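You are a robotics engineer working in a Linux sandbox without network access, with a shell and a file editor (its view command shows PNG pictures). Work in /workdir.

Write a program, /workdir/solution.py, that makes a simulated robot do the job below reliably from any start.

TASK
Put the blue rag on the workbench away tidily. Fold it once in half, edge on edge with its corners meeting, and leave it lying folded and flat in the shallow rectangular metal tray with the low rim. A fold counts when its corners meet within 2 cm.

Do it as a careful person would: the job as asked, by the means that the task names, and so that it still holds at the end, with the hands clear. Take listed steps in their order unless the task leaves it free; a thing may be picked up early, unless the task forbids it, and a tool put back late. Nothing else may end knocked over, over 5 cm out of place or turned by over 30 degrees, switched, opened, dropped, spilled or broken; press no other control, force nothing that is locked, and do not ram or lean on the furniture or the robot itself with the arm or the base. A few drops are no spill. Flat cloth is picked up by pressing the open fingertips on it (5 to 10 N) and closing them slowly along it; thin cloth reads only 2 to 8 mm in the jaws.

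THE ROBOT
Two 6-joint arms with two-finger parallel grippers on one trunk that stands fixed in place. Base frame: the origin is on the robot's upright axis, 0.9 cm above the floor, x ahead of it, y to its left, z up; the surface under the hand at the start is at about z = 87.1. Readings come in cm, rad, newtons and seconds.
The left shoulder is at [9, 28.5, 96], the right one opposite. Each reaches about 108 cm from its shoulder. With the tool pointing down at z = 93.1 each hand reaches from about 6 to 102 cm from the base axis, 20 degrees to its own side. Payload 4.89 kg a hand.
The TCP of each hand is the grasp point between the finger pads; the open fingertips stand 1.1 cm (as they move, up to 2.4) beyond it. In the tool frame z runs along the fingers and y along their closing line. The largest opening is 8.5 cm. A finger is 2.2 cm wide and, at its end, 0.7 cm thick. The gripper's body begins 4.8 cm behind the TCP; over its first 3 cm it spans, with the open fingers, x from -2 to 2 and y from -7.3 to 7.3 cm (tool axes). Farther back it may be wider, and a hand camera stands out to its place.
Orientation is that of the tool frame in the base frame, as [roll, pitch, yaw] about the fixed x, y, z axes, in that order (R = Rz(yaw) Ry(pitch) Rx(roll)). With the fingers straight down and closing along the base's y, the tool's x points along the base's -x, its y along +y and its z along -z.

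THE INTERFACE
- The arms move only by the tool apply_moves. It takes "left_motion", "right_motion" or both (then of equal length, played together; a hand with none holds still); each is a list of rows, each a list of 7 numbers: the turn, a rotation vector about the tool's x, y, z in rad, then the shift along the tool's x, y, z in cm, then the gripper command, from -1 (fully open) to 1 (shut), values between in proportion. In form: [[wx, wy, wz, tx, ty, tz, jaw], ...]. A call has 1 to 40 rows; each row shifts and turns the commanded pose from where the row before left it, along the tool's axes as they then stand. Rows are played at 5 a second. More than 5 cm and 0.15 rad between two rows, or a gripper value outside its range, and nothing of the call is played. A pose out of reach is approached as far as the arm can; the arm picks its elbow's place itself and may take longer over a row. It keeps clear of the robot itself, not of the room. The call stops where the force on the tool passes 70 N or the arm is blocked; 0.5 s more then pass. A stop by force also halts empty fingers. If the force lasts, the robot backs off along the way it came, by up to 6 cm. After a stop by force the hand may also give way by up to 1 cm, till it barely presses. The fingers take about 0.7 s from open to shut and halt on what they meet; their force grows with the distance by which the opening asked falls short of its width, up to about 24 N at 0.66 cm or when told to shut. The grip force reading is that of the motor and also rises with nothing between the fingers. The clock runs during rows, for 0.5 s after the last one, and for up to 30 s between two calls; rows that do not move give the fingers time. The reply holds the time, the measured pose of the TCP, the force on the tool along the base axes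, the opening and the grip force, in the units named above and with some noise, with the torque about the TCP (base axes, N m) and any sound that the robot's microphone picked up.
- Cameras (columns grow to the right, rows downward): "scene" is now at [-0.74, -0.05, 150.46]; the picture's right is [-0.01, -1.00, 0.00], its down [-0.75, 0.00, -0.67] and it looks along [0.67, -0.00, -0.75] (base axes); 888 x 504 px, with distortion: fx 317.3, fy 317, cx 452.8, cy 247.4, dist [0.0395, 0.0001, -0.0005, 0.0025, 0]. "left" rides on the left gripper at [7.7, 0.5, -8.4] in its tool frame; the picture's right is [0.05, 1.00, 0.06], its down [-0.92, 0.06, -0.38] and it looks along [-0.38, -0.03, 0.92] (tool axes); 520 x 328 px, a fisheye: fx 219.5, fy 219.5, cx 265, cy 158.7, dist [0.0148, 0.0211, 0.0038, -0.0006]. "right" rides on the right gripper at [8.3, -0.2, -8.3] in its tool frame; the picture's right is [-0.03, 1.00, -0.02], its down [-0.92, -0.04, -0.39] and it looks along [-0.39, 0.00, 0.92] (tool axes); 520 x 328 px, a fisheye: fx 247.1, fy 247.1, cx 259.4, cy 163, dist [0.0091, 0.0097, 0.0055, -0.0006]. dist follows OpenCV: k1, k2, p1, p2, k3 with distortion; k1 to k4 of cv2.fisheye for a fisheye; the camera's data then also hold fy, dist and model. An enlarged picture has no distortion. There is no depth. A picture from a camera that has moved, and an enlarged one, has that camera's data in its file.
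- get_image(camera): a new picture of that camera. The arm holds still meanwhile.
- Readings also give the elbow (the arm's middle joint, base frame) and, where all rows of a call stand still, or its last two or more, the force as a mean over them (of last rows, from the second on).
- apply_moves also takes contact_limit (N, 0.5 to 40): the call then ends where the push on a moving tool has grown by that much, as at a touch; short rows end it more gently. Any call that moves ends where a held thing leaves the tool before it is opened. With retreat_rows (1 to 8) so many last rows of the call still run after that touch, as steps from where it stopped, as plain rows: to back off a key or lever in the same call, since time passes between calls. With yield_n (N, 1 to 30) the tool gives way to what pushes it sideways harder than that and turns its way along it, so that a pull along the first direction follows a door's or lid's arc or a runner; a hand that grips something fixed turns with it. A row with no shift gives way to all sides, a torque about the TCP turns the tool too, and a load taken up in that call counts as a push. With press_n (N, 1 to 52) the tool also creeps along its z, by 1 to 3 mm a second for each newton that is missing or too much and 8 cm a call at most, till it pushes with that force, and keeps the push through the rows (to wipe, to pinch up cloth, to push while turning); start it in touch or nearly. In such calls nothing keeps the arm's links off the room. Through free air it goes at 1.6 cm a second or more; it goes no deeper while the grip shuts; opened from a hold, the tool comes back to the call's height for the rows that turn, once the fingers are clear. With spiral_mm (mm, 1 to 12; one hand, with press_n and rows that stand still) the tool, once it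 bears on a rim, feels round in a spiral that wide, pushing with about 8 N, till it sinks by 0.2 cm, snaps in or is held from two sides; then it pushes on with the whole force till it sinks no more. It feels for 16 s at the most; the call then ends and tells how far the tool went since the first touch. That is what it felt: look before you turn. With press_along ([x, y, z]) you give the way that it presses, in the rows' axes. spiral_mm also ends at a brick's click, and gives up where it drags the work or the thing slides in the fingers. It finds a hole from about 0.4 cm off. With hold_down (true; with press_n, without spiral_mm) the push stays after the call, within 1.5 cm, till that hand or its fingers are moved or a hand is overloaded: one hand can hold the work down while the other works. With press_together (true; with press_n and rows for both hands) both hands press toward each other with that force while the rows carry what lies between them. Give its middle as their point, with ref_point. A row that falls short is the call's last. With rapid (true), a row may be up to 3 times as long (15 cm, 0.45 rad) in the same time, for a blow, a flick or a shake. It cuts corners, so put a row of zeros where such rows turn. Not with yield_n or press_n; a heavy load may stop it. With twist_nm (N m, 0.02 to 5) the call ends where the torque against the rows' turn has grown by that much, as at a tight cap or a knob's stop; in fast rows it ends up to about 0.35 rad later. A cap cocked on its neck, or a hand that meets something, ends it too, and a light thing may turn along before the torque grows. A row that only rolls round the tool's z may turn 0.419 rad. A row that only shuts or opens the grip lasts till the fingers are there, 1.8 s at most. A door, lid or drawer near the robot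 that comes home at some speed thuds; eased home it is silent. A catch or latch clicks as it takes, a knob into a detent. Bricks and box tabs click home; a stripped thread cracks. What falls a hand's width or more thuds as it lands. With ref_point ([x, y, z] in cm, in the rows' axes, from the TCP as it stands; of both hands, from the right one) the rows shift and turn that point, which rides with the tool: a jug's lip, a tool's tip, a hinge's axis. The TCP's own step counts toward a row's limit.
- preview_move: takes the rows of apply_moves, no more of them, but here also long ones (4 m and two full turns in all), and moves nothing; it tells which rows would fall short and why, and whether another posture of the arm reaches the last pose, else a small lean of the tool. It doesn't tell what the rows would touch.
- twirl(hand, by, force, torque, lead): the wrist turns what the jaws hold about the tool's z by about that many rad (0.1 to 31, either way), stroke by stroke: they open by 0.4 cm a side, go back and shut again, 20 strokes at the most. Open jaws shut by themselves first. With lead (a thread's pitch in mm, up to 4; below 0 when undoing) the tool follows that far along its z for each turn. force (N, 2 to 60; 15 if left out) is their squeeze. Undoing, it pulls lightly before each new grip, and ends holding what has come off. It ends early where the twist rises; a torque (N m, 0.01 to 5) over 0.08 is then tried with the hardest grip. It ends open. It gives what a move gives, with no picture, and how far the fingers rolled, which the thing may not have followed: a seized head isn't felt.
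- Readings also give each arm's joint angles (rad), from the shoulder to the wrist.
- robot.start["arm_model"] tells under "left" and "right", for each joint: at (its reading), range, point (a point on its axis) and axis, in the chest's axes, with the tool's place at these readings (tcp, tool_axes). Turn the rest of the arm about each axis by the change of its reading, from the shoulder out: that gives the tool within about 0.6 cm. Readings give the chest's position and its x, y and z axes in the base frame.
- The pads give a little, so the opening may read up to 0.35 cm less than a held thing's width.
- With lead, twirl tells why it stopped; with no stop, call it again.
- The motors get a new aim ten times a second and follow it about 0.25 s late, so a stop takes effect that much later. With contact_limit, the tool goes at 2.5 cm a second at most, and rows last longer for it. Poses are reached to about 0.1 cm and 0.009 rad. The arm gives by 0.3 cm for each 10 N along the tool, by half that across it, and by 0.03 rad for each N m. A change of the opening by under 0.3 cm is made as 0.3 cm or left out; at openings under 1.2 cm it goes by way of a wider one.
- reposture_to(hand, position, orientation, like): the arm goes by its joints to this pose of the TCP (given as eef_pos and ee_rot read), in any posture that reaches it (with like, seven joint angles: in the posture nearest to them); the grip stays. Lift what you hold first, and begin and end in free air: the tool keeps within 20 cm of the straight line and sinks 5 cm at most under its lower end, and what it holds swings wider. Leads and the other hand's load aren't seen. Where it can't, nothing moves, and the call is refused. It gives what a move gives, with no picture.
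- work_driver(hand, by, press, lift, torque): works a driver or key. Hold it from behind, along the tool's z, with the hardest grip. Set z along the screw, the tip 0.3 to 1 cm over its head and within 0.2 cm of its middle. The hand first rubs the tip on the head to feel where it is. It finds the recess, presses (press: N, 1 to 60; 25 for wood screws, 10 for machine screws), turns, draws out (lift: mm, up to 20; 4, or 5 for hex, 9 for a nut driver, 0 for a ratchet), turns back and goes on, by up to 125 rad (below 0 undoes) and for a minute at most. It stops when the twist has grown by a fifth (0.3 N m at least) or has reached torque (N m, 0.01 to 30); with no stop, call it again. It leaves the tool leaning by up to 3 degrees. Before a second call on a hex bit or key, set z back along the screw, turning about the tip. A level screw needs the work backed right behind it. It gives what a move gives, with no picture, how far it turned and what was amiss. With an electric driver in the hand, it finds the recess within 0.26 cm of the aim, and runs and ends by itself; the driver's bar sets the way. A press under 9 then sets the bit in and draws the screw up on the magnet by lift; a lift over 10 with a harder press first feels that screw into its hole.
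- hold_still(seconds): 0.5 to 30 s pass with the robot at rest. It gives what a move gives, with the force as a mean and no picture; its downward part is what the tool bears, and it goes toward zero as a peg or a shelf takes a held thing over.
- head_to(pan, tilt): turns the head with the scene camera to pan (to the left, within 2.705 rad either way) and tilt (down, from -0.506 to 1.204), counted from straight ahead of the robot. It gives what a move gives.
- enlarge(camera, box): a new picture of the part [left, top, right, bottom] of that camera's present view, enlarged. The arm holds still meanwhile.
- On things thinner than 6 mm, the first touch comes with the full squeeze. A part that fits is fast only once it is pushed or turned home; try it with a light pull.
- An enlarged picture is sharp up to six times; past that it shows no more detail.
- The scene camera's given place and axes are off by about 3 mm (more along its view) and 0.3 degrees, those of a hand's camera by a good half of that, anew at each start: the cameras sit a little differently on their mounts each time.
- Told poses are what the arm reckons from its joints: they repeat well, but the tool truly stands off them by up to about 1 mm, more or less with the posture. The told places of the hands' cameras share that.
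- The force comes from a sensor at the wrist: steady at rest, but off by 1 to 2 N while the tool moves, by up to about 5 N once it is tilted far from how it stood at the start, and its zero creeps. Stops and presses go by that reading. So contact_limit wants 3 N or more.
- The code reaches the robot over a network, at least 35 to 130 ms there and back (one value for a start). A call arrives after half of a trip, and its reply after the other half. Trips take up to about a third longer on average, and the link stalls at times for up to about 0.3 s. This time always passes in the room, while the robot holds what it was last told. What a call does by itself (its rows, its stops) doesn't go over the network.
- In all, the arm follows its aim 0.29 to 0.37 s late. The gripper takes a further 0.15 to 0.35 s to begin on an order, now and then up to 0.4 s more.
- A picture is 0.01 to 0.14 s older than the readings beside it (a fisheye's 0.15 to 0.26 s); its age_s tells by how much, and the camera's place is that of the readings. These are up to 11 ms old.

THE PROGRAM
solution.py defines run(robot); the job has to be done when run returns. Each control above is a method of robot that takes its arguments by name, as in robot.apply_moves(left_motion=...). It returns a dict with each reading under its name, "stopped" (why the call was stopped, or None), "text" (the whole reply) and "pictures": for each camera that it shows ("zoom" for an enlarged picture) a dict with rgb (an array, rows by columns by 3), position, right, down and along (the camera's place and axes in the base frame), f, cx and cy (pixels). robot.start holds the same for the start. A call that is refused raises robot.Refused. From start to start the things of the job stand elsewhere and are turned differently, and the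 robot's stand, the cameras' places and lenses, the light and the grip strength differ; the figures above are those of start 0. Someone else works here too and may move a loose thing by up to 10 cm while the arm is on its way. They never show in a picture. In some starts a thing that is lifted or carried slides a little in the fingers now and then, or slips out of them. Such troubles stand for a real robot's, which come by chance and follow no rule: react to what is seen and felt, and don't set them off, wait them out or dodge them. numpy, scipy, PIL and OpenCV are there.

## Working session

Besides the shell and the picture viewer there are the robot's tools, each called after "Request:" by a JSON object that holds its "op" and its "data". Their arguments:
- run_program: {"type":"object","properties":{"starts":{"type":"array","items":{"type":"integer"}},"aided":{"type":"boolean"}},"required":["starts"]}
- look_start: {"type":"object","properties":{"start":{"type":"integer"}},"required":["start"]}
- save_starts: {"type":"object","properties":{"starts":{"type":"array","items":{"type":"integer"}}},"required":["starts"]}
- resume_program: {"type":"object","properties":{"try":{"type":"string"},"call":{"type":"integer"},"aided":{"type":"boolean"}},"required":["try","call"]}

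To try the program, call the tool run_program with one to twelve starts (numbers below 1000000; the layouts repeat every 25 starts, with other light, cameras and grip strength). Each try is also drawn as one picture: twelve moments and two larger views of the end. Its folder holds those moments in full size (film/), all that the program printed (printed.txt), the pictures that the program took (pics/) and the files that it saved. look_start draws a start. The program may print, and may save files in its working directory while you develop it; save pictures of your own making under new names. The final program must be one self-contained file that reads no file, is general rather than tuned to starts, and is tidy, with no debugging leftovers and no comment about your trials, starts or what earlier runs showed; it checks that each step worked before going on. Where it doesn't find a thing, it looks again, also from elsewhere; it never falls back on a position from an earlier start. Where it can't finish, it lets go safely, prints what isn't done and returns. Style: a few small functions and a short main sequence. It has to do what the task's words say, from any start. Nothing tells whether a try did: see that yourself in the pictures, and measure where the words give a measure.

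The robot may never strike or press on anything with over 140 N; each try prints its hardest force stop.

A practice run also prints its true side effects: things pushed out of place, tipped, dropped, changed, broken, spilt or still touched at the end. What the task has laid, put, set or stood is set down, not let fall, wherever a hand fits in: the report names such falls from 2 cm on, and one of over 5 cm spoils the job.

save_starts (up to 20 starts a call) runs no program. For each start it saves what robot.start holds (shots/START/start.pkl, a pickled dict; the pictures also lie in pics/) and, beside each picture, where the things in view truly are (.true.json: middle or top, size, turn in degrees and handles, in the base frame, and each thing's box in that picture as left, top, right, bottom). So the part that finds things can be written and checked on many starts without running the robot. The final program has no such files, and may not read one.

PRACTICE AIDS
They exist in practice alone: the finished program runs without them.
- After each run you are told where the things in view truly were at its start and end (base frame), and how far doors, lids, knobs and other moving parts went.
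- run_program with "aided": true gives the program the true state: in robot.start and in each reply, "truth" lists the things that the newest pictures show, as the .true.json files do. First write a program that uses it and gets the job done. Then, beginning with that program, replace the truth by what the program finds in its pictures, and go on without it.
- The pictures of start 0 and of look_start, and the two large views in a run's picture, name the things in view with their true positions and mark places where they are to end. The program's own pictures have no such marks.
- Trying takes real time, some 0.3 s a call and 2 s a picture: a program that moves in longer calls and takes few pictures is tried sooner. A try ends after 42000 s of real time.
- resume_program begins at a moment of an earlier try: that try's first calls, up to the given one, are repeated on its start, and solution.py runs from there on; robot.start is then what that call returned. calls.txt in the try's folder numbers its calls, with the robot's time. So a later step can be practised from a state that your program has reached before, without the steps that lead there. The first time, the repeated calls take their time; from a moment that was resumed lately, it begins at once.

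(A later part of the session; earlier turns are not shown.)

```bash
cd /workdir && cat src/b_arm.py; cat dev/build.sh; cat dev/ends.py; python3 dev/ends.py 032
```

```text
# ---------------------------------------------------------------- the arms

TIP = 2.4        # from the TCP to the ends of the shut fingers
WIDEST = 8.5
LIMB = 40.85     # mean length of the upper arm and the forearm


@dataclass
class Pose:
    tip: np.ndarray
    rotation: Rotation
    opening: float

    @property
    def tcp(self):
        return self.tip - self.rotation.apply([0, 0, TIP])

    def moved(self, shift=0.0, opening=None):
        return Pose(self.tip + shift, self.rotation, self.opening if opening is None else opening)


def lean(toward, angle):
    """The turn that swings the fingertips toward a level direction."""
    return Rotation.from_rotvec(at_height(-angle * left_of(toward), 0))


def fingers_down(yaw=0.0):
    """Fingers closing across the direction yaw, with the camera behind them."""
    return Rotation.from_euler("xyz", [np.pi, 0, np.pi + yaw])


def shoulder(hand):
    return np.array([6.0, 42.0 * SIDE[hand], 96.0])


def arm_joints(hand, pose):
    """The centres of the elbow and of the three wrist joints."""
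    fingers = pose.rotation.apply(UP)
    last = pose.tcp - 24.2 * fingers
    out = (last - shoulder(hand))[:2]
    swing = heading(out) + SIDE[hand] * np.arcsin(13.4 / max(13.4, np.linalg.norm(out)))
    across = at_height(left_of(direction(swing)), 0)
    middle = last - 10 * unit(np.cross(fingers, across))
    first = middle + 12.7 * SIDE[hand] * across
    half = (first - shoulder(hand)) / 2
    rise = np.sqrt(max(0, LIMB ** 2 - half @ half))
    return shoulder(hand) + half + rise * unit(np.cross(half, across)), first, middle, last


def spare_reach(hand, pose):
    return 2 * LIMB - 1.2 - dist(arm_joints(hand, pose)[1], shoulder(hand))


def spheres(*rods):
    """Centres and radii of spheres that fill rods given as (one end, other end, radius)."""
    starts, ends, radii = zip(*rods)
    return np.linspace(starts, ends, 14).reshape(-1, 3), np.tile(radii, 14)


def gripper_rods(pose):
    """The gripper's body, its camera and its knuckles."""
    x, y, z = pose.rotation.as_matrix().T
    body = pose.tcp - 11 * z
    return [(body - 15 * z, body + 2 * z, 4.2), (body - 4.5 * x, body + 8.5 * x + 1.6 * z, 2.2),
            (body + 4 * (z - y), body + 4 * (z + y), 2)]


def arm_spheres(hand, pose):
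    elbow, first, middle, last = arm_joints(hand, pose)
    return spheres((elbow, first, 4), (first, middle, 4), (1.2 * middle - 0.2 * last, last, 4),
                   *gripper_rods(pose))


def gap(a, b):
    return (cdist(a[0], b[0]) - a[1][:, None] - b[1]).min(initial=np.inf)


def room(poses):
    """What is to spare between the arms, in reach, and in the grippers' height over their tips."""
    spare = [gap(arm_spheres(*a), arm_spheres(*b)) - 2.2 for a, b in combinations(poses.items(), 2)]
    for hand, pose in poses.items():
        centres, radii = spheres(*gripper_rods(pose))
        spare += [spare_reach(hand, pose), (centres[:, 2] - radii).min() - pose.tip[2] - 2]
    return spare


def eased(poses, axes=np.eye(3)[:2], most=1.1, tries=1):
    """The poses, leant about the axes as little as leaves room everywhere, or None."""
    def leant(angles):
        spins = Rotation.from_rotvec(angles.reshape(len(poses), -1) @ axes)
        return {hand: Pose(pose.tip, spin * pose.rotation, pose.opening)
                for (hand, pose), spin in zip(poses.items(), spins)}
    if min(room(poses)) > -0.3:
        return poses
    count = len(poses) * len(axes)
    for k in range(tries):
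        best = minimize(lambda a: a @ a, 0.3 * np.sin(k * np.arange(1, count + 1) ** 2), method="SLSQP",
                        bounds=[(-most, most)] * count, tol=1e-3, options={"maxiter": 15},
                        constraints={"type": "ineq", "fun": lambda a: room(leant(a))})
        if min(room(leant(best.x))) > -0.3:
            return leant(best.x)
    return None


def steps_between(start, end, step):
    """Poses by hand at even steps from start, which is left out, to end."""
    spins = {hand: (start[hand].rotation.inv() * end[hand].rotation).as_rotvec() for hand in end}
    count = 1 + int(max(max(dist(start[hand].tip, end[hand].tip) / step, np.linalg.norm(spin) / 0.12)
                        for hand, spin in spins.items()))
    return [{hand: Pose(start[hand].tip + part * (end[hand].tip - start[hand].tip),
                        start[hand].rotation * Rotation.from_rotvec(part * spin), end[hand].opening)
             for hand, spin in spins.items()} for part in np.arange(1, count + 1) / count]


def row_between(a, b):
    spin = (a.rotation.inv() * b.rotation).as_rotvec()
    shift = a.rotation.inv().apply(b.tcp - a.tcp)
    return [float(v) for v in (*spin, *shift, 1 - 2 * b.opening / WIDEST)]


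class Arms:
    """Moves the hands through poses of the base frame and keeps the latest readings."""

    def __init__(self, robot):
        self.robot = robot
        self.readings = robot.start
        self.openings = dict.fromkeys(SIDE, WIDEST)

    def pose(self, hand):
        rotation = Rotation.from_euler("xyz", self.readings[hand + "_ee_rot"])
        tip = np.array(self.readings[hand + "_eef_pos"]) + rotation.apply([0, 0, TIP])
        return Pose(tip, rotation, self.openings[hand])

    def poses(self, hands=SIDE):
        return {hand: self.pose(hand) for hand in hands}

    def holds(self, hand):
        return self.openings[hand] == 0 and self.readings[hand + "_grip_width"] > 0.02

    def path(self, waypoints, step):
        now = {hand: self.pose(hand) for hand in waypoints[0]}
        return [now] + [poses for a, b in zip([now, *waypoints], waypoints) for poses in steps_between(a, b, step)]

    def move(self, *waypoints, step=4.0, **options):
        """Passes through waypoints, each a pose by hand; tells why it stopped, or None."""
        path = self.path(waypoints, step)
        for first in range(0, len(path) - 1, 40):
            part = path[first:first + 41]
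            rows = {hand + "_motion": [row_between(a[hand], b[hand]) for a, b in zip(part, part[1:])]
                    for hand in path[0]}
            self.readings = self.robot.apply_moves(**rows, **options)
            self.openings.update({hand: pose.opening for hand, pose in part[-1].items()})
            if self.readings["stopped"]:
                break
        return self.readings["stopped"]

    def go(self, *waypoints, step=3.5):
        """A move through free air, which has to arrive."""
        waypoints = [eased(poses, tries=5) for poses in waypoints]
        if all(waypoints):
            waypoints = [eased(poses, tries=5) for poses in self.path(waypoints, step)[1:]]
        if not all(waypoints):
            raise Setback("a place is out of reach")
        stopped = self.move(*waypoints)
        if stopped or any(dist(self.pose(h).tip, p.tip) > 1.5 for h, p in waypoints[-1].items()):
            raise Setback(stopped or "a hand did not get where it was sent")

    def picture(self, camera):
        return self.robot.get_image(camera=camera)["pictures"][camera]

    def close_up(self, camera, centre, z, reach=21.0):
        """An enlarged picture of the bench around a place."""
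        whole = self.picture(camera)
        around = centre + reach * np.array(list(product((-1, 0, 1), repeat=2)))
        pixels = np.clip(project(whole, at_height(around, z)), 0, whole["rgb"].shape[1::-1])
        box = [int(v) for v in (*pixels.min(axis=0), *pixels.max(axis=0))]
        return self.robot.enlarge(camera=camera, box=box)["pictures"]["zoom"]


#!/bin/bash
# build.sh -> final; build.sh dev/hook.py [...] -> with logging
cd /workdir; cat src/a_see.py src/b_arm.py src/c_act.py "$@" > solution.py; python3 -c "import solution"
# ends.py NNN : first and last look of every start of an unhooked run
exec(open('/workdir/dev/pics.py').read())
first=[];last=[]
for d in sorted(glob.glob(f'/workdir/runs/{sys.argv[1]}_*'),key=lambda d:int(d.split('start')[-1])):
    d=os.path.basename(d); PP=pairs(d); z=None; prev=None
    for k,pr in enumerate(PP[:7]):
        P=[load(d,n) for n in pr]
        if z is None: z=zof(P)
        r=find_rag(P,z-.2)
        if r is None: continue
        if '-v' in sys.argv and not (prev and abs(prev.area-r.area)<8 and dist(prev.centre,r.centre)<.7): print(d[4:],pr[0],show(r))
        prev=r
        if k==1: first.append(crop(P[1],z,r.centre,300,17)); cv2.putText(first[-1],d[9:],(3,15),0,.6,(0,0,255),2)
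    P=[load(d,n) for n in PP[-1]]; r=find_rag(P,z); last.append(crop(P[1],z+.3,r.centre,360,17)); cv2.putText(last[-1],d[9:],(3,15),0,.6,(0,0,255),2)
for name,ims in (('f',first),('s',last)):
    while len(ims)%4: ims.append(ims[0]*0)
    cv2.imwrite(f'/workdir/dev/{name}.png',np.vstack([np.hstack(ims[k:k+4]) for k in range(0,len(ims),4)]))
```

View /workdir/dev/s.png

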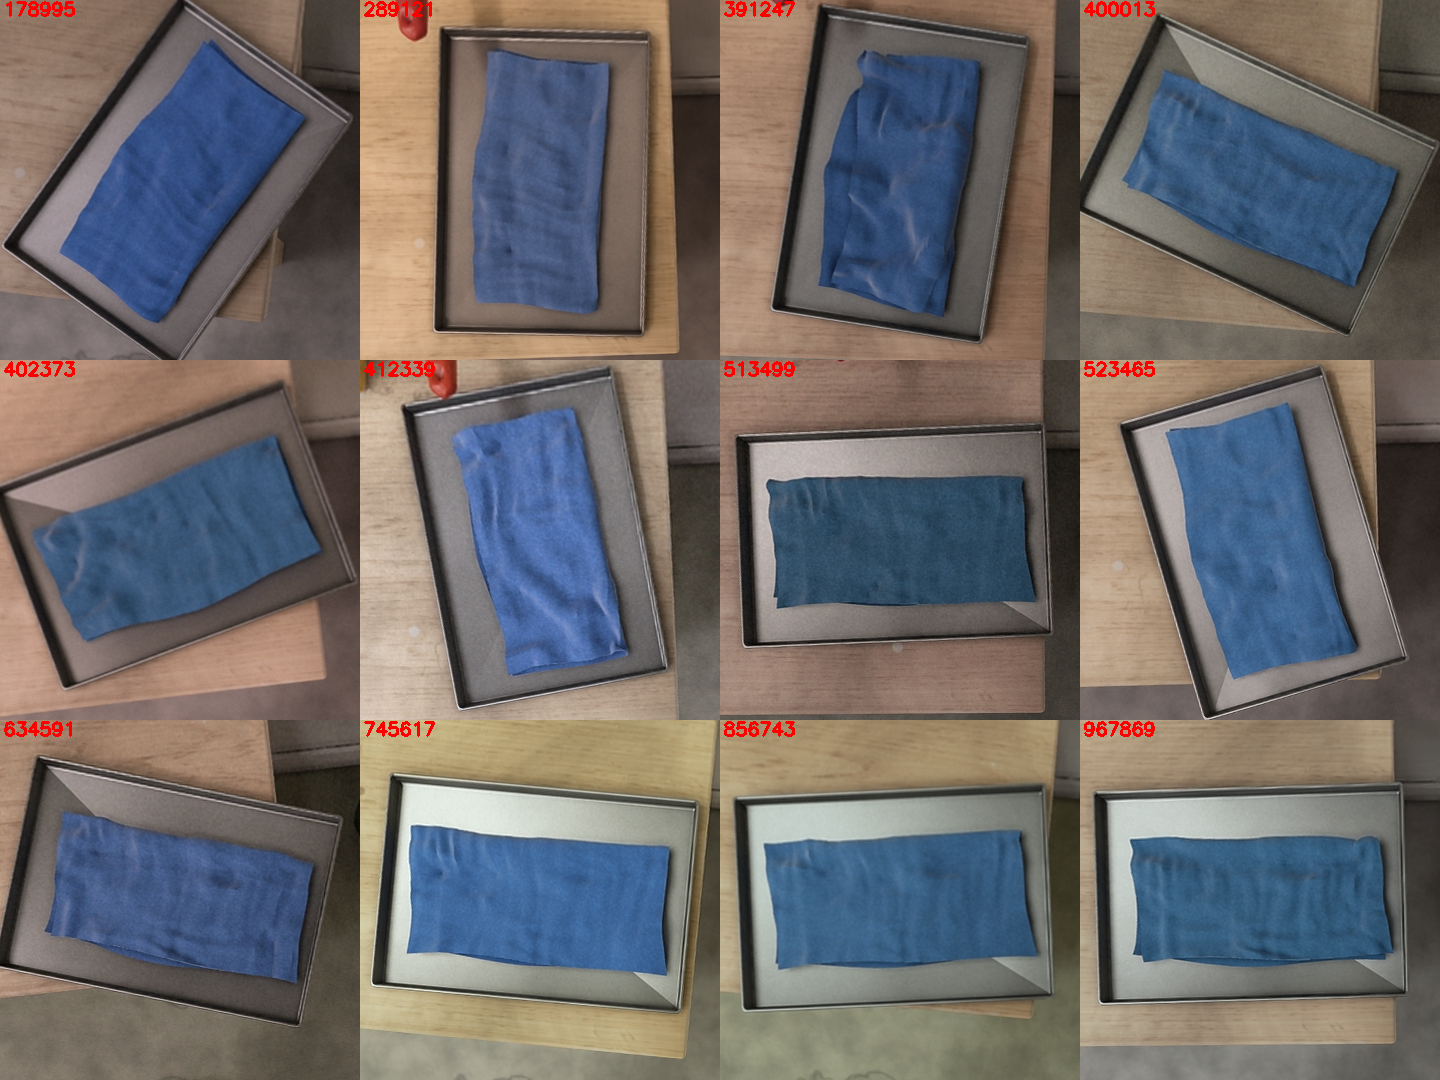

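```bash
cd /workdir; cat dev/t17.py; cat dev/seq2.py; cat dev/pics.py; ls runs | tail -30
```

```text
# replays the fold check on the looks of an unhooked run
exec(open('/workdir/dev/pics.py').read())
from types import SimpleNamespace as S
ims=[]
for d in sorted(glob.glob(f'runs/{sys.argv[1]}_*')):
    d=os.path.basename(d); PP=pairs(d); z=zof([load(d,n) for n in PP[0]])-.2; out=[]; size=None; seen=set()
    for i,pr in enumerate(PP[1:9],1):
        if i+1<len(PP) and PP[i+1][0]-pr[0]<7: continue
        P=[load(d,n) for n in pr]; r=find_rag(P,z)
        if d[9:] in sys.argv and len(seen)<2 and i>1: ims.append(crop(P[1],z,r.centre,480,15))
        if r.area>400 and not seen: size=(r.sides.max()+24.4)/2; op=r; continue
        tray=r.centre[1]<-12
        if tray in seen or len(seen)==2: continue
        seen.add(tray); b=Bench(size=size,doubled=True,tray=S(margin=lambda p:tray-.5),rag=r)
        out.append('s%.1f l%.1f r%.1f est %.1f'%(np.sort(r.sides)[1],r.length,r.raggedness(),corner_gap(b)))
    print(int(d[9:])%25,'size %.1f'%size,' | '.join(out))
if ims: cv2.imwrite('dev/s.png',np.hstack(ims))
# seq2.py 027_start16 [lo hi] : looks of an unhooked run with the pinch that followed each
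exec(open('/workdir/dev/pics.py').read())
ims=[]; W=int(os.environ.get('W',240)); NC=int(os.environ.get('N',6))
for arg in sys.argv[1:]:
    d,_,r=arg.partition(':'); lo,hi=map(int,(r or '0-99').split('-'))
    PP=pairs(d); z=zof([load(d,n) for n in PP[0]])
    F={int(os.path.basename(f)[:3]):os.path.basename(f)[4:-4] for f in glob.glob(f'/workdir/runs/{d}/pics/*.png')}; k=-1
    for i,(a,b) in enumerate(PP):
        nxt=[n for n in sorted(F) if n>b][:2]; low=[load(d,n) for n in nxt if F[n] in SIDE]; low=[p for p in low if p['position'][2]<z+17]
        if not low and i<len(PP)-1: continue
        k+=1
        if not lo<=k<=hi: continue
        P=[load(d,a),load(d,b)]; r=find_rag(P,z); im=crop(P[1],z,r.centre,W,17)
        for p in low:
            al,dn=np.array(p['along']),np.array(p['down']); tz=.92*al-.39*dn; tx=-.39*al-.92*dn
            q=(np.array(p['position'])-8*tx+10.7*tz)[:2]-r.centre
            cv2.circle(im,tuple(((17-q[::-1])/34*W).astype(int)),5,(0,0,255),1)
        cv2.putText(im,f'{d[9:]}:{k}',(3,15),0,.5,(0,0,255),1); ims.append(im)
while len(ims)%NC: ims.append(ims[0]*0)
cv2.imwrite('/workdir/dev/s.png',np.vstack([np.hstack(ims[k:k+NC]) for k in range(0,len(ims),NC)]))
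# helpers to replay the pictures of an unhooked run
exec(open('/workdir/dev/mock.py').read())
import json,os,re
def load(d,n):
    f=glob.glob(f'/workdir/runs/{d}/pics/{n:03d}_*.png')[0]
    p=json.load(open(f[:-4]+'.json')); p['rgb']=cv2.imread(f)[...,::-1].copy(); return p
def pairs(d):
    N=sorted(int(os.path.basename(f)[:3]) for f in glob.glob(f'/workdir/runs/{d}/pics/*_zoom.png'))
    return [(a,b) for a,b in zip(N,N[1:]) if b==a+2]
def show(r): return f"c{r.centre} A{r.area:.0f} sides{r.sides} box {r.length:.1f}x{r.width:.1f} rag{r.raggedness():.1f} skew{r.skew():.1f}"
def zof(P):
    z=stereo_height(P,BENCH_HEIGHTS,.5); return stereo_height(P,z+np.arange(-.5,.6,.1),.25)
def crop(p,z,c,W=330,R=16):
    g=np.stack(np.meshgrid(np.linspace(R,-R,W),np.linspace(R,-R,W),indexing='ij'),-1)+c
    return cv2.remap(p['rgb'],project(p,at_height(g,z)).astype(np.float32),None,cv2.INTER_CUBIC)[...,::-1].copy()
def things(k):
    T={}
    for f in glob.glob(f'/workdir/shots/{k}/pics/*.true.json'):
        j=json.load(open(f))
        for t in (j['things'] if isinstance(j,dict) else j): T.setdefault(t['name'],{}).update(t)
    return T
030_start325
030_start326
030_start328
030_start333
030_start334
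030_start336
030_start340
030_start343
030_start345
030_start349
031_start350
031_start353
031_start356
031_start358
031_start359
031_start361
031_start365
031_start374
032_start178995
032_start289121
032_start391247
032_start400013
032_start402373
032_start412339
032_start513499
032_start523465
032_start634591
032_start745617
032_start856743
032_start967869
```

```bash
cd /workdir && export OMP_NUM_THREADS=1 && python3 dev/ends.py 032 -v 2>&1 | cut -c1-140; python3 dev/t17.py 032; N=5 W=290 python3 dev/seq2.py 032_start391247
```

```text
start178995 7 c[72.8 -5.7] A562 sides[23.5 23.6 23.2 23.9] box 24.9x24.4 rag0.9 skew0.3
start178995 45 c[66.7 -5.5] A278 sides[11.6 23.8 11.4 23.7] box 24.7x12.5 rag1.0 skew0.9
start178995 77 c[ 63.1 -38.6] A292 sides[23.4 12.1 23.8 11.7] box 24.8x13.0 rag0.9 skew0.6
start289121 7 c[74.5  3.8] A508 sides[22.2 22.8 21.8 22.6] box 23.5x23.2 rag1.1 skew0.0
start289121 51 c[71.4  3.9] A507 sides[22.  22.6 21.9 22.5] box 23.7x23.2 rag1.0 skew0.2
start289121 77 c[68.5  4.1] A249 sides[10.6 22.6 10.8 23.2] box 23.9x11.7 rag1.5 skew1.1
start289121 108 c[ 74.5 -26.6] A262 sides[22.8 11.  23.1 11.1] box 23.9x12.1 rag0.9 skew1.0
start391247 7 c[72.9 -0.8] A531 sides[20.8 23.6 23.2 23.6] box 24.9x23.7 rag1.3 skew0.0
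start391247 44 c[69.3 -1.1] A546 sides[22.4 23.6 23.2 23.1] box 24.5x24.0 rag1.0 skew0.1
start391247 70 c[66.8 -0.9] A270 sides[11.9 22.7 11.5 23.3] box 24.5x12.0 rag0.9 skew0.8
start391247 100 c[ 71.3 -29.4] A287 sides[23.9 12.4 23.1 11.8] box 25.3x12.6 rag1.3 skew0.8
start391247 127 c[74.3 -1.3] A302 sides[12.2 21.8 15.7 17.2] box 23.4x18.3 rag3.9 skew1.5
start400013 7 c[72.8  1.8] A467 sides[23.9 12.8 23.4 23.7] box 24.7x24.2 rag3.5 skew8.1
start400013 50 c[70.4  1.2] A540 sides[23.1 23.4 22.8 22.7] box 24.5x23.7 rag1.2 skew0.0
start400013 77 c[67.5  1.1] A272 sides[11.5 23.6 11.4 22.9] box 24.1x12.1 rag0.5 skew1.0
start400013 108 c[ 66.8 -32. ] A283 sides[11.7 23.8 11.2 23.8] box 24.6x12.6 rag1.0 skew1.1
start402373 7 c[74.9 17.9] A482 sides[24.2 23.6 23.5 14.7] box 25.3x23.9 rag1.2 skew5.6
start402373 46 c[72.6 18.6] A555 sides[22.8 22.4 23.7 23.6] box 24.6x24.4 rag1.3 skew0.7
start402373 100 c[68.  17.9] A278 sides[11.2 24.  11.2 23.3] box 24.3x12.4 rag1.0 skew0.7
start402373 129 c[ 73.9 -14.6] A291 sides[11.7 24.  11.6 23.3] box 24.7x12.9 rag1.0 skew0.6
start412339 7 c[74.2  5.3] A483 sides[22.9 13.3 24.5 24. ] box 24.6x24.3 rag2.8 skew1.8
start412339 44 c[72.3  5.2] A553 sides[23.1 21.6 24.  22.7] box 24.5x24.5 rag2.2 skew0.6
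start412339 73 c[73.7  4.5] A552 sides[23.2 23.  22.9 23.5] box 24.5x24.4 rag1.2 skew0.6
start412339 128 c[ 75.6 -24.7] A282 sides[23.7 11.8 23.1 11.2] box 24.6x12.4 rag0.7 skew0.8
start513499 7 c[79.3  5.8] A550 sides[23.1 23.5 23.2 23.5] box 24.6x24.3 rag1.0 skew0.2
start513499 51 c[73.   6.3] A270 sides[11.5 23.7 11.7 23.5] box 24.7x12.0 rag0.4 skew1.2
start513499 83 c[ 77.8 -23.7] A278 sides[11.5 23.4 11.6 23.5] box 25.0x12.0 rag1.0 skew2.1
start523465 7 c[74.9  5.3] A551 sides[23.1 23.5 23.2 23.6] box 24.6x24.2 rag1.0 skew0.4
start523465 44 c[69.1  5.3] A269 sides[11.1 23.6 11.3 23.6] box 24.5x12.2 rag0.9 skew0.8
start523465 76 c[ 71.  -26.9] A276 sides[24.  11.4 23.8 11.7] box 24.7x12.4 rag0.8 skew1.3
start634591 7 c[71.6 14. ] A539 sides[23.2 23.2 22.2 23.8] box 24.6x24.0 rag1.0 skew0.5
start634591 44 c[68.8 14.1] A547 sides[23.  23.5 22.7 22.8] box 24.1x24.0 rag1.0 skew0.5
start634591 70 c[65.8 13.9] A271 sides[11.2 23.4 11.5 23. ] box 24.2x12.2 rag0.7 skew0.9
start634591 101 c[ 64.7 -20.8] A279 sides[11.2 23.5 11.5 23.6] box 24.6x12.5 rag0.8 skew1.0
start745617 7 c[74.9  0.7] A548 sides[22.2 23.3 23.5 23.6] box 24.6x24.3 rag1.3 skew0.7
start745617 46 c[73.3  3.4] A553 sides[23.2 22.5 23.3 23.7] box 24.7x24.3 rag1.1 skew0.7
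start745617 73 c[69.1  3.6] A275 sides[11.9 23.4 12.  23.5] box 24.7x12.1 rag0.6 skew1.5
start745617 103 c[ 68.  -26.5] A283 sides[11.9 24.  11.8 23.9] box 25.0x12.5 rag0.5 skew1.7
start856743 7 c[75.9 -6.7] A565 sides[23.6 23.7 23.4 23.9] box 24.8x24.6 rag1.0 skew0.1
start856743 45 c[70.1 -5.5] A273 sides[11.6 23.8 11.5 23.9] box 24.8x12.0 rag0.3 skew1.0
start856743 76 c[ 65.1 -35.6] A290 sides[12.  23.7 11.9 24.2] box 25.1x12.6 rag0.6 skew1.4
start967869 7 c[73.7  6.8] A496 sides[23.4 22.7 17.4 23.7] box 24.1x23.5 rag2.6 skew1.9
start967869 44 c[71.3  7.7] A543 sides[22.8 23.6 23.2 22.8] box 24.5x24.1 rag1.1 skew0.1
start967869 70 c[68.6  7.2] A268 sides[11.2 23.4 11.1 23.3] box 24.1x12.1 rag1.0 skew0.9
start967869 120 c[ 70.7 -23.5] A280 sides[11.3 23.1 11.7 22.5] box 24.8x12.3 rag1.2 skew1.6
20 size 24.1 s11.6 l24.7 r1.0 est 0.7 | s12.1 l24.8 r0.9 est 1.0
21 size 23.5 s10.8 l23.9 r1.5 est 0.5 | s11.1 l23.9 r0.9 est 0.0
22 size 24.0 s11.9 l24.5 r0.9 est 1.3 | s12.4 l25.3 r1.3 est 2.3
13 size 23.9 s11.5 l24.1 r0.5 est 0.4 | s11.7 l24.6 r1.0 est 0.5
23 size 23.9 s11.2 l24.3 r1.0 est 0.5 | s11.7 l24.7 r1.0 est 0.6
14 size 24.0 s11.8 l24.6 r0.7 est 0.7
24 size 24.0 s11.7 l24.7 r0.4 est 1.1 | s11.6 l25.0 r1.0 est 0.7
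15 size 24.0 s11.3 l24.5 r0.9 est 0.7 | s11.7 l24.7 r0.8 est 0.6
16 size 23.9 s11.5 l24.2 r0.7 est 0.5 | s11.5 l24.6 r0.8 est 0.3
17 size 24.1 s12.0 l24.7 r0.6 est 1.7 | s11.9 l25.0 r0.5 est 1.0
18 size 24.1 s11.6 l24.8 r0.3 est 1.0 | s12.0 l25.1 r0.6 est 1.2
19 size 24.0 s11.2 l24.1 r1.0 est 0.1 | s11.7 l24.8 r1.2 est 0.5
```

View /workdir/dev/s.png

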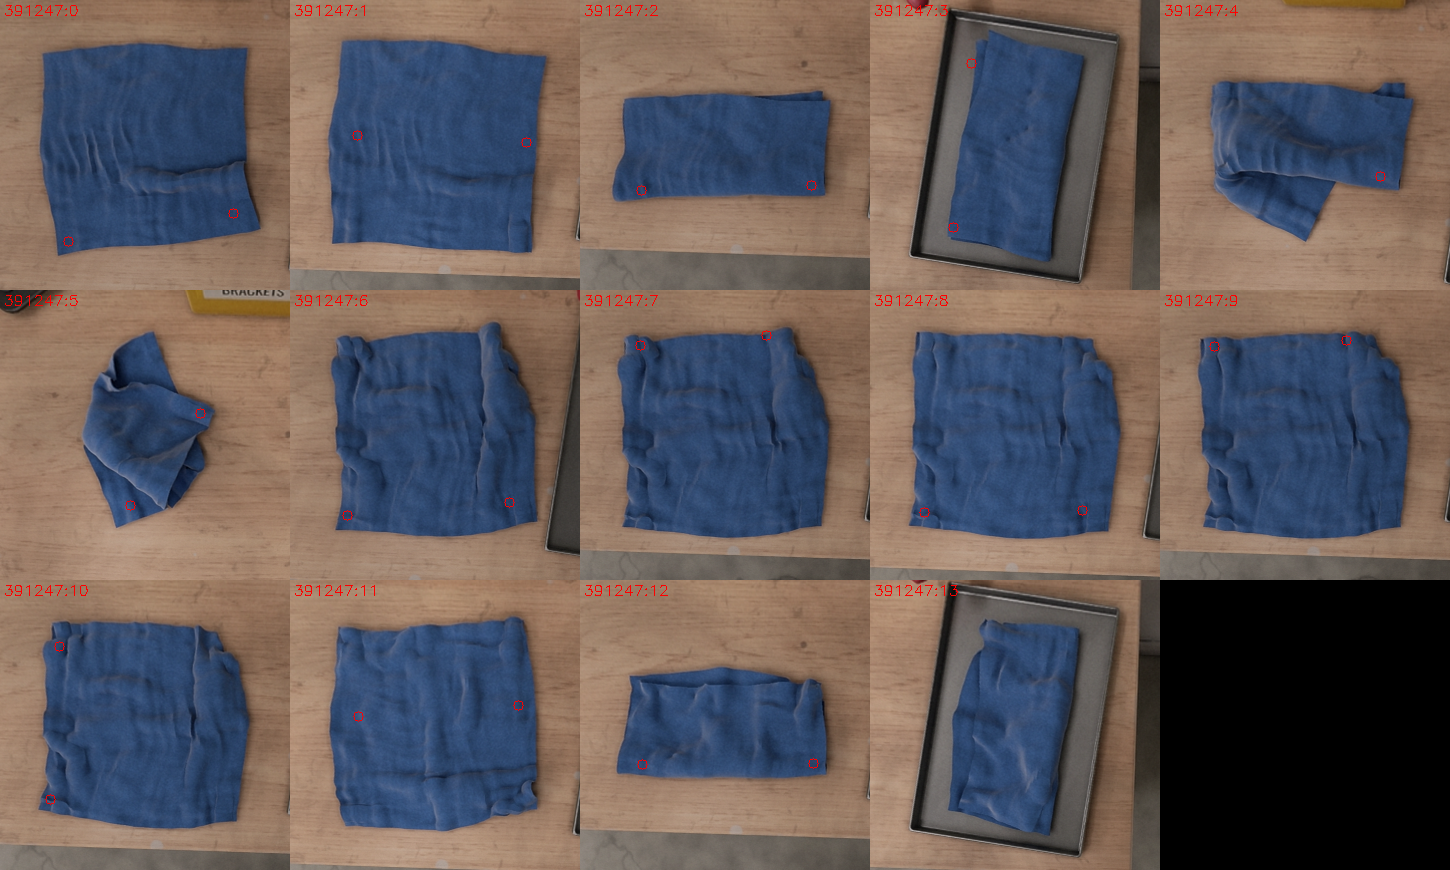

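```bash
cd /workdir && cat dev/hook.py; cat dev/t14.py; cat dev/t16.py; ls runs/026_start280; head -c 1800 runs/026_start280/log.txt
```

```text
# ================= development hook
import pickle as _pk, traceback as _tb, re as _re
np.set_printoptions(precision=1, suppress=True, linewidth=250)
def _log(*a):
    with open("log.txt", "a") as f: f.write(" ".join(map(str, a)) + "\n")
class _Spy:
    def __init__(s, r): s.r = r; s.start = r.start; s.Refused = r.Refused; s.n = 0; s.seen = None
    def __getattr__(s, name):
        def call(**kw):
            rep = getattr(s.r, name)(**kw); s.n += 1
            if name == "apply_moves":
                hs = [h for h in SIDE if h + "_motion" in kw]
                _log(f"  {s.n} t={rep['time']} n={len(kw[hs[0]+'_motion'])}", {k: v for k, v in kw.items() if "motion" not in k} or "",
                     *[f"{h[0]}{rep[h+'_eef_pos']} F{np.array(rep[h+'_ft_force'])} w{rep[h+'_grip_width']} g{rep[h+'_grip_force']}" for h in hs],
                     *[l[:150] for l in rep["text"].split("head pan")[-1].split("\n")[1:] if "as was asked" not in l and not l.startswith("truth")], *_re.findall(r"sound.*", rep["text"]))
            if "truth" in rep:
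                b = [x for x in rep["truth"] if x["name"] == "hand brush"]
                if b and b[0].get("middle") != s.__dict__.get("brush"): s.brush = b[0].get("middle"); _log("  BRUSH", s.n, s.brush)
                t = [x for x in rep["truth"] if x["name"] == "blue rag"]
                if t and str(t[0]["own_corners"]) != s.seen:
                    t = t[0]; s.seen = str(t["own_corners"]); C = np.array(t["own_corners"]); d = dist(C, np.roll(C, -1, 0)); d = min(d[::2], d[1::2], key=sum); s.h = "h%.1f" % (t["top_z"] - C[:, 2].min()); _log(f"  {s.n} TRUE", t["own_corners"], "h%.1f" % (t["top_z"] - C[:, 2].min()), t["lies_open"], "MEET", d)
            return rep
        return call
def _wrap(name, show):
    f = globals()[name]
    def g(*a, **k):
        if show is None: _log(name.upper())
        r = f(*a, **k)
        if show: _log(name, show(r, *a))
        return r
    globals()[name] = g
_looks = []
def _show_rag(r, *a):
    return r and f"c{r.centre} A{r.area:.0f} sides{r.sides} box {r.length:.1f}x{r.width:.1f} rag{r.raggedness():.1f} skew{r.skew():.1f} ang{np.degrees(r.angles[r.corners]).astype(int)}"
def _keep(p, arms, near, z, *a):
    _looks.append((p, near, z, arms.robot.seen)); _pk.dump(_looks, open("looks.pkl", "wb")); return len(_looks) - 1
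_wrap("look", lambda r, arms, b: _show_rag(b.rag) + f" open {is_open(b)} folded {is_folded(b)} margin {b.tray.margin(b.rag.outline):.1f} z {b.z:.1f} size {b.size:.1f}"); _wrap("rag_pictures", _keep)
_wrap("misfit", lambda r, *a: np.round(r, 1))
_wrap("plan_landing", lambda r, p, b: f"yaw {r.over.yaw:.2f} way {r.way} aside {r.aside} cost {r.cost(b):.2f}"); _wrap("find_tray", lambda r, *a: r and f"{r.centre} {np.degrees(heading(r.axis)):.0f} {r.size} {r.score:.2f}")
for _n in ("spread", "fold", "put_in_tray", "let_go", "draw_out"):
    if _n in globals(): _wrap(_n, None)
_pinch = pinch; _st = {}
def _stat(r, arms, bench):
    if not (arms.robot.seen and bench.doubled and "C" in _st): return ""
    C0, p = _st["C"], _st["pair"]; C1 = np.array(eval(arms.robot.seen)); out = []
    a = (C0[:, :2] - p.place) @ direction(p.yaw); l = (C0[:, :2] - p.place) @ left_of(direction(p.yaw))
    V = unit(C1[l > 0].mean(0) - C1[l < 0].mean(0))[:2]
    for sd in (1, -1):
        near, far = np.argmax(sd * l - a), np.argmax(sd * l + a); d = C1[near] - C1[far]
        out.append(np.array([-d[:2] @ bench.lead, d[:2] @ V, np.linalg.norm(d)]))
    _log("STAT L", out[0], "R", out[1], arms.robot.h); return ""
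_wrap("look", _stat)
def pinch(arms, bench, pair, *a, **k):
    if pair.twist and not pair.scoop: _st.update(pair=pair, C=np.array(eval(arms.robot.seen or "[]")))
    _log(f"PINCH {pair.place} yaw {pair.yaw:.2f} span {pair.span:.1f} tilt {pair.tilt}"); _pinch(arms, bench, pair, *a, **k)
    _log("GRIP", *[arms.readings[h + "_grip_width"] for h in pair.hands])
_print = print
def print(*a): _log("PRINT", *a); _print(*a)
_run = run
def run(robot):
    t = [x for x in robot.start.get("truth", []) if x["name"] == "blue rag"]
    if t and "VAR" in globals():
        k = int(np.argmin(dist(_LAYOUTS, np.array(t[0]["own_corners"])[[0, 2], :2].ravel()))); P.update(VAR.get(k, {})); _log("VAR", k, VAR.get(k))
    try: _run(_Spy(robot))
    except Exception as e:
        _log(_tb.format_exc()); print("EXC", repr(e)[:200])
_LAYOUTS = [[61.4, -3.4, 82.7, 23.2], [60.1, -16.3, 85.6, 6.4], [61.8, -9.9, 73.9, -0.9], [63.7, -0.2, 84.5, 26.9], [62.1, -14.2, 85.8, 7.7], [65.4, -12.8, 87.2, 13.0], [67.8, -12.8, 91.5, 11.8], [64.6, -1.9, 79.4, 11.0], [68.2, -0.4, 89.0, 26.7], [65.9, -11.3, 89.6, 13.2], [71.1, -7.0, 86.4, 23.1], [64.6, -12.4, 89.1, 11.4], [66.2, -11.0, 90.2, 12.8], [61.0, -11.1, 86.9, 10.6], [62.9, -6.8, 84.3, 9.0], [63.6, -8.3, 85.7, 17.6], [62.2, -0.6, 80.2, 27.6], [62.0, -11.1, 87.6, 10.9], [62.8, -18.5, 87.9, 4.7], [63.6, -6.1, 77.7, 18.8], [59.7, -17.2, 85.4, 5.2], [63.7, -9.5, 85.2, 16.3], [62.9, -14.2, 83.7, 11.6], [68.3, 16.6, 83.5, 30.2], [67.8, -7.2, 90.4, 18.3]]
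P = {}
# collects (open look, folded look, true corners) from hooked runs
exec(open('/workdir/dev/pics.py').read())
out=[]
for f in sorted(glob.glob('runs/0[12][0-9]_*/looks.pkl')):
    d=f.split('/')[1]
    if int(d[:3])<18: continue
    L=pickle.load(open(f,'rb')); op=None; prev=None; stage=0
    for k,(P,near,z,tr) in enumerate(L):
        if not tr or k==0: continue
        if k+1<len(L) and L[k+1][3] and np.abs(np.array(eval(L[k+1][3]))-eval(tr)).max()<.25: continue
        C=np.array(eval(tr)); s=dist(C,np.roll(C,-1,0)); r=find_rag(P,z)
        if r is None: continue
        if s.min()>20 and r.area>490: op=(k,); stage=0; continue
        stage+=1; g=min(s[::2],s[1::2],key=sum)
        if op and stage<=2 and g.max()<6 and max(s[::2].min(),s[1::2].min())>19:
            tray=r.centre[1]<-12
            if stage==2 and not tray: continue
            out.append((d,op[0],k,z,tray,C))
pickle.dump(out,open('dev/folds.pkl','wb')); print(len(out),sum(o[4] for o in out))
exec(open('/workdir/dev/pics.py').read())
R=pickle.load(open('dev/foldrows.pkl','rb')); np.set_printoptions(precision=2)
g=np.array([r['gap'].max() for r in R]); tray=np.array([r['tray'] for r in R])*1.
al=np.array([abs(r['along']).max() for r in R]); sh=np.array([abs(r['shear']).mean() for r in R])
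def ends(r,o=None):
    o=r['outline'] if o is None else o; rect=cv2.minAreaRect(o.astype(np.float32)); u=direction(np.radians(rect[2]+(0 if rect[1][0]>rect[1][1] else 90))); a=o@u; b=o@left_of(u)
    return [np.ptp(b[m]) for m in (a<a.min()+4,a>a.max()-4)]
F=dict(short=[np.sort(r['sides'])[1] for r in R],shortest=[np.sort(r['sides'])[0] for r in R],endw=[max(ends(r)) for r in R],width=[r['box'][0] for r in R],length=[r['box'][1] for r in R],
 longest=[r['sides'].max() for r in R],long=[np.sort(r['sides'])[2] for r in R],rag=[r['rag'] for r in R],area=[r['area']/24 for r in R],omax=[r['osides'].max() for r in R],omean=[r['osides'].mean() for r in R],oarea=[r['oarea']**.5 for r in R],obox=[np.mean(r['obox']) for r in R],tray=tray)
F={k:np.array(v) for k,v in F.items()}
from itertools import combinations
for name,y in (('along',al),('shear',sh),('gap',g)):
    for n in (3,4):
        res=[]
        for c in combinations(F,n):
            A=np.c_[np.ones(len(y)),np.array([F[k] for k in c]).T]; w=np.linalg.lstsq(A,y,rcond=None)[0]; res.append((round((A@w-y).std(),2),c,w))
        for r in sorted(res,key=lambda r:r[0])[:2]: print(name,round(y.std(),2),*r)
size=F['omax']+.4
cur=np.max([F['short']-size/2-.5,F['width']-size/2-1.3,F['length']-size-2,F['rag']-1.8,size/2-F['shortest']-2.8,size-F['long']-2.8],0)-.3*tray
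def roc(s,t): print('  good rejected',np.sort(g[(s>t)&(g<2)]),'bad accepted',np.sort(g[(s<=t)&(g>=2)]))
roc(cur,0)
print('---')
for i in np.argsort(-g)[:31]:
    r=R[i]; print(r['d'][:3],r['d'][9:],'T' if r['tray'] else 'b','g%.1f'%g[i],np.round(r['along'],1),'sh%.1f'%sh[i],'| s%.1f w%.1f l%.1f r%.1f'%(F['short'][i]-size[i]/2,F['width'][i]-size[i]/2,F['length'][i]-size[i],F['rag'][i]),'cur %.1f'%cur[i])
for nm,sz in (('own',size),('blend',(size+24)/2),('nominal',24+0*size)):
    s=F['short']-sz/2-.2*tray; l=F['length']-sz-.4*tray
    for en,e in (('lin',1.5*s+.7*F['rag']),('lin2',1.5*s+.5*F['rag']+.4*l),('hyp',np.hypot(np.maximum(0,2*s+1.2),np.maximum(0,l)))):
        print(nm,en,[(round(t,2),int(((e>t)&(g<2)).sum()),int(((e<=t)&(g>=2)).sum())) for t in map(float,np.sort(e[g<2])[[-1,-2,-3,-5,-8]])])
calls.txt
film
film.png
log.txt
looks.pkl
pics
printed.txt
solution.py
  1 TRUE [[65.4, -12.8, 88.5], [77.9, 4.0, 89.5], [87.2, 12.9, 88.5], [63.4, 11.3, 88.6]] h1.6 0.85 MEET [12.9 24.2]
  5 t=3.8 n=8  l[75.21, 11.99, 119.03] F[-0.5 -0.2 -0.6] w8.51 g0.1 r[75.22, -11.99, 119.05] F[-0.3  0.5  0.2] w8.51 g0.0
rag_pictures 0
find_tray [ 69.  -32.1] 79 [28.5 19.5] 0.36
  11 t=7.7 n=10  l[51.98, 34.05, 118.76] F[-0.7  0.  -0.5] w8.51 g0.0 r[69.88, -32.03, 119.56] F[-0.6  0.8  0. ] w8.51 g0.0
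find_tray [ 68.4 -32.5] 80 [28.5 19.5] 0.57
  15 t=11.0 n=10  l[76.94, 11.97, 119.69] F[-0.3 -0.3 -0.3] w8.51 g0.0 r[76.94, -12.06, 119.88] F[-0.3  0.2  0.6] w8.51 g0.2
rag_pictures 1
look c[75.  2.] A457 sides[26.2 11.8 23.2 23.7] box 24.5x24.3 rag2.0 skew6.5 ang[ 82 131  96  88] open False folded False margin -33.2 z 88.3 size 24.3
look 
SPREAD
PINCH [65.9 -0.8] yaw 0.09 span 17.9 tilt 0.0
  20 t=13.2 n=5  l[65.01, 9.29, 108.52] F[ 0.1  0.1 -0.1] w2.15 g0.0 r[66.83, -10.89, 108.62] F[-0.6 -0.1  0. ] w2.26 g0.0
  21 t=14.9 n=5  l[65.11, 9.17, 93.33] F[ 0.   0.  -0.3] w2.15 g0.1 r[66.71, -10.96, 93.21] F[-0.3 -0.1  0. ] w2.26 g0.0
  22 t=17.1 n=12 {'contact_limit': 4} l[65.03, 9.15, 90.97] F[-1.   0.   1.3] w2.18 g0.1 r[66.83, -10.87, 91.05] F[-0.7  0.   1.8] w2.26 g0.5
  22 TRUE [[65.4, -12.8, 88.5], [77.9, 4.0, 89.5], [87.2, 12.9, 88.5], [63.4, 11.3, 88.5]] h1.7 0.85 MEET [12.9 24.2]
misfit 0.0
misfit 1.4
  25 t=20.4 n=11 {'press_n': 8} l[65.1, 7.99, 90.96] F[-0.8  0.1  8.3] w0.22 g13.7 r[66.73, -9.77, 91.0] F[ 0. -1.  8.] w0.15 g67.9
  25 TRUE [[65.2, -10.6, 88.5], [77.9, 3.9, 89.5], [86.8, 13.1, 88.5], [63.6, 9.4, 88.6]] h1.7 0.81 MEET [12.8 20.1]
GRIP 0.22 0.15
  26 t=25.1 n=20  l[80.21, 9.21, 116.35] F[-0.3 -1.8 -0.6] w0.22 g13.1 r[80.11, -9.17, 116.35] F[-0.8  2.1  0.7] w0.15 g67.8
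  26 TRUE [[78.8, -9.4, 113.0], [82.9, -11.2, 94.7], [83.3, 12.0, 94
```

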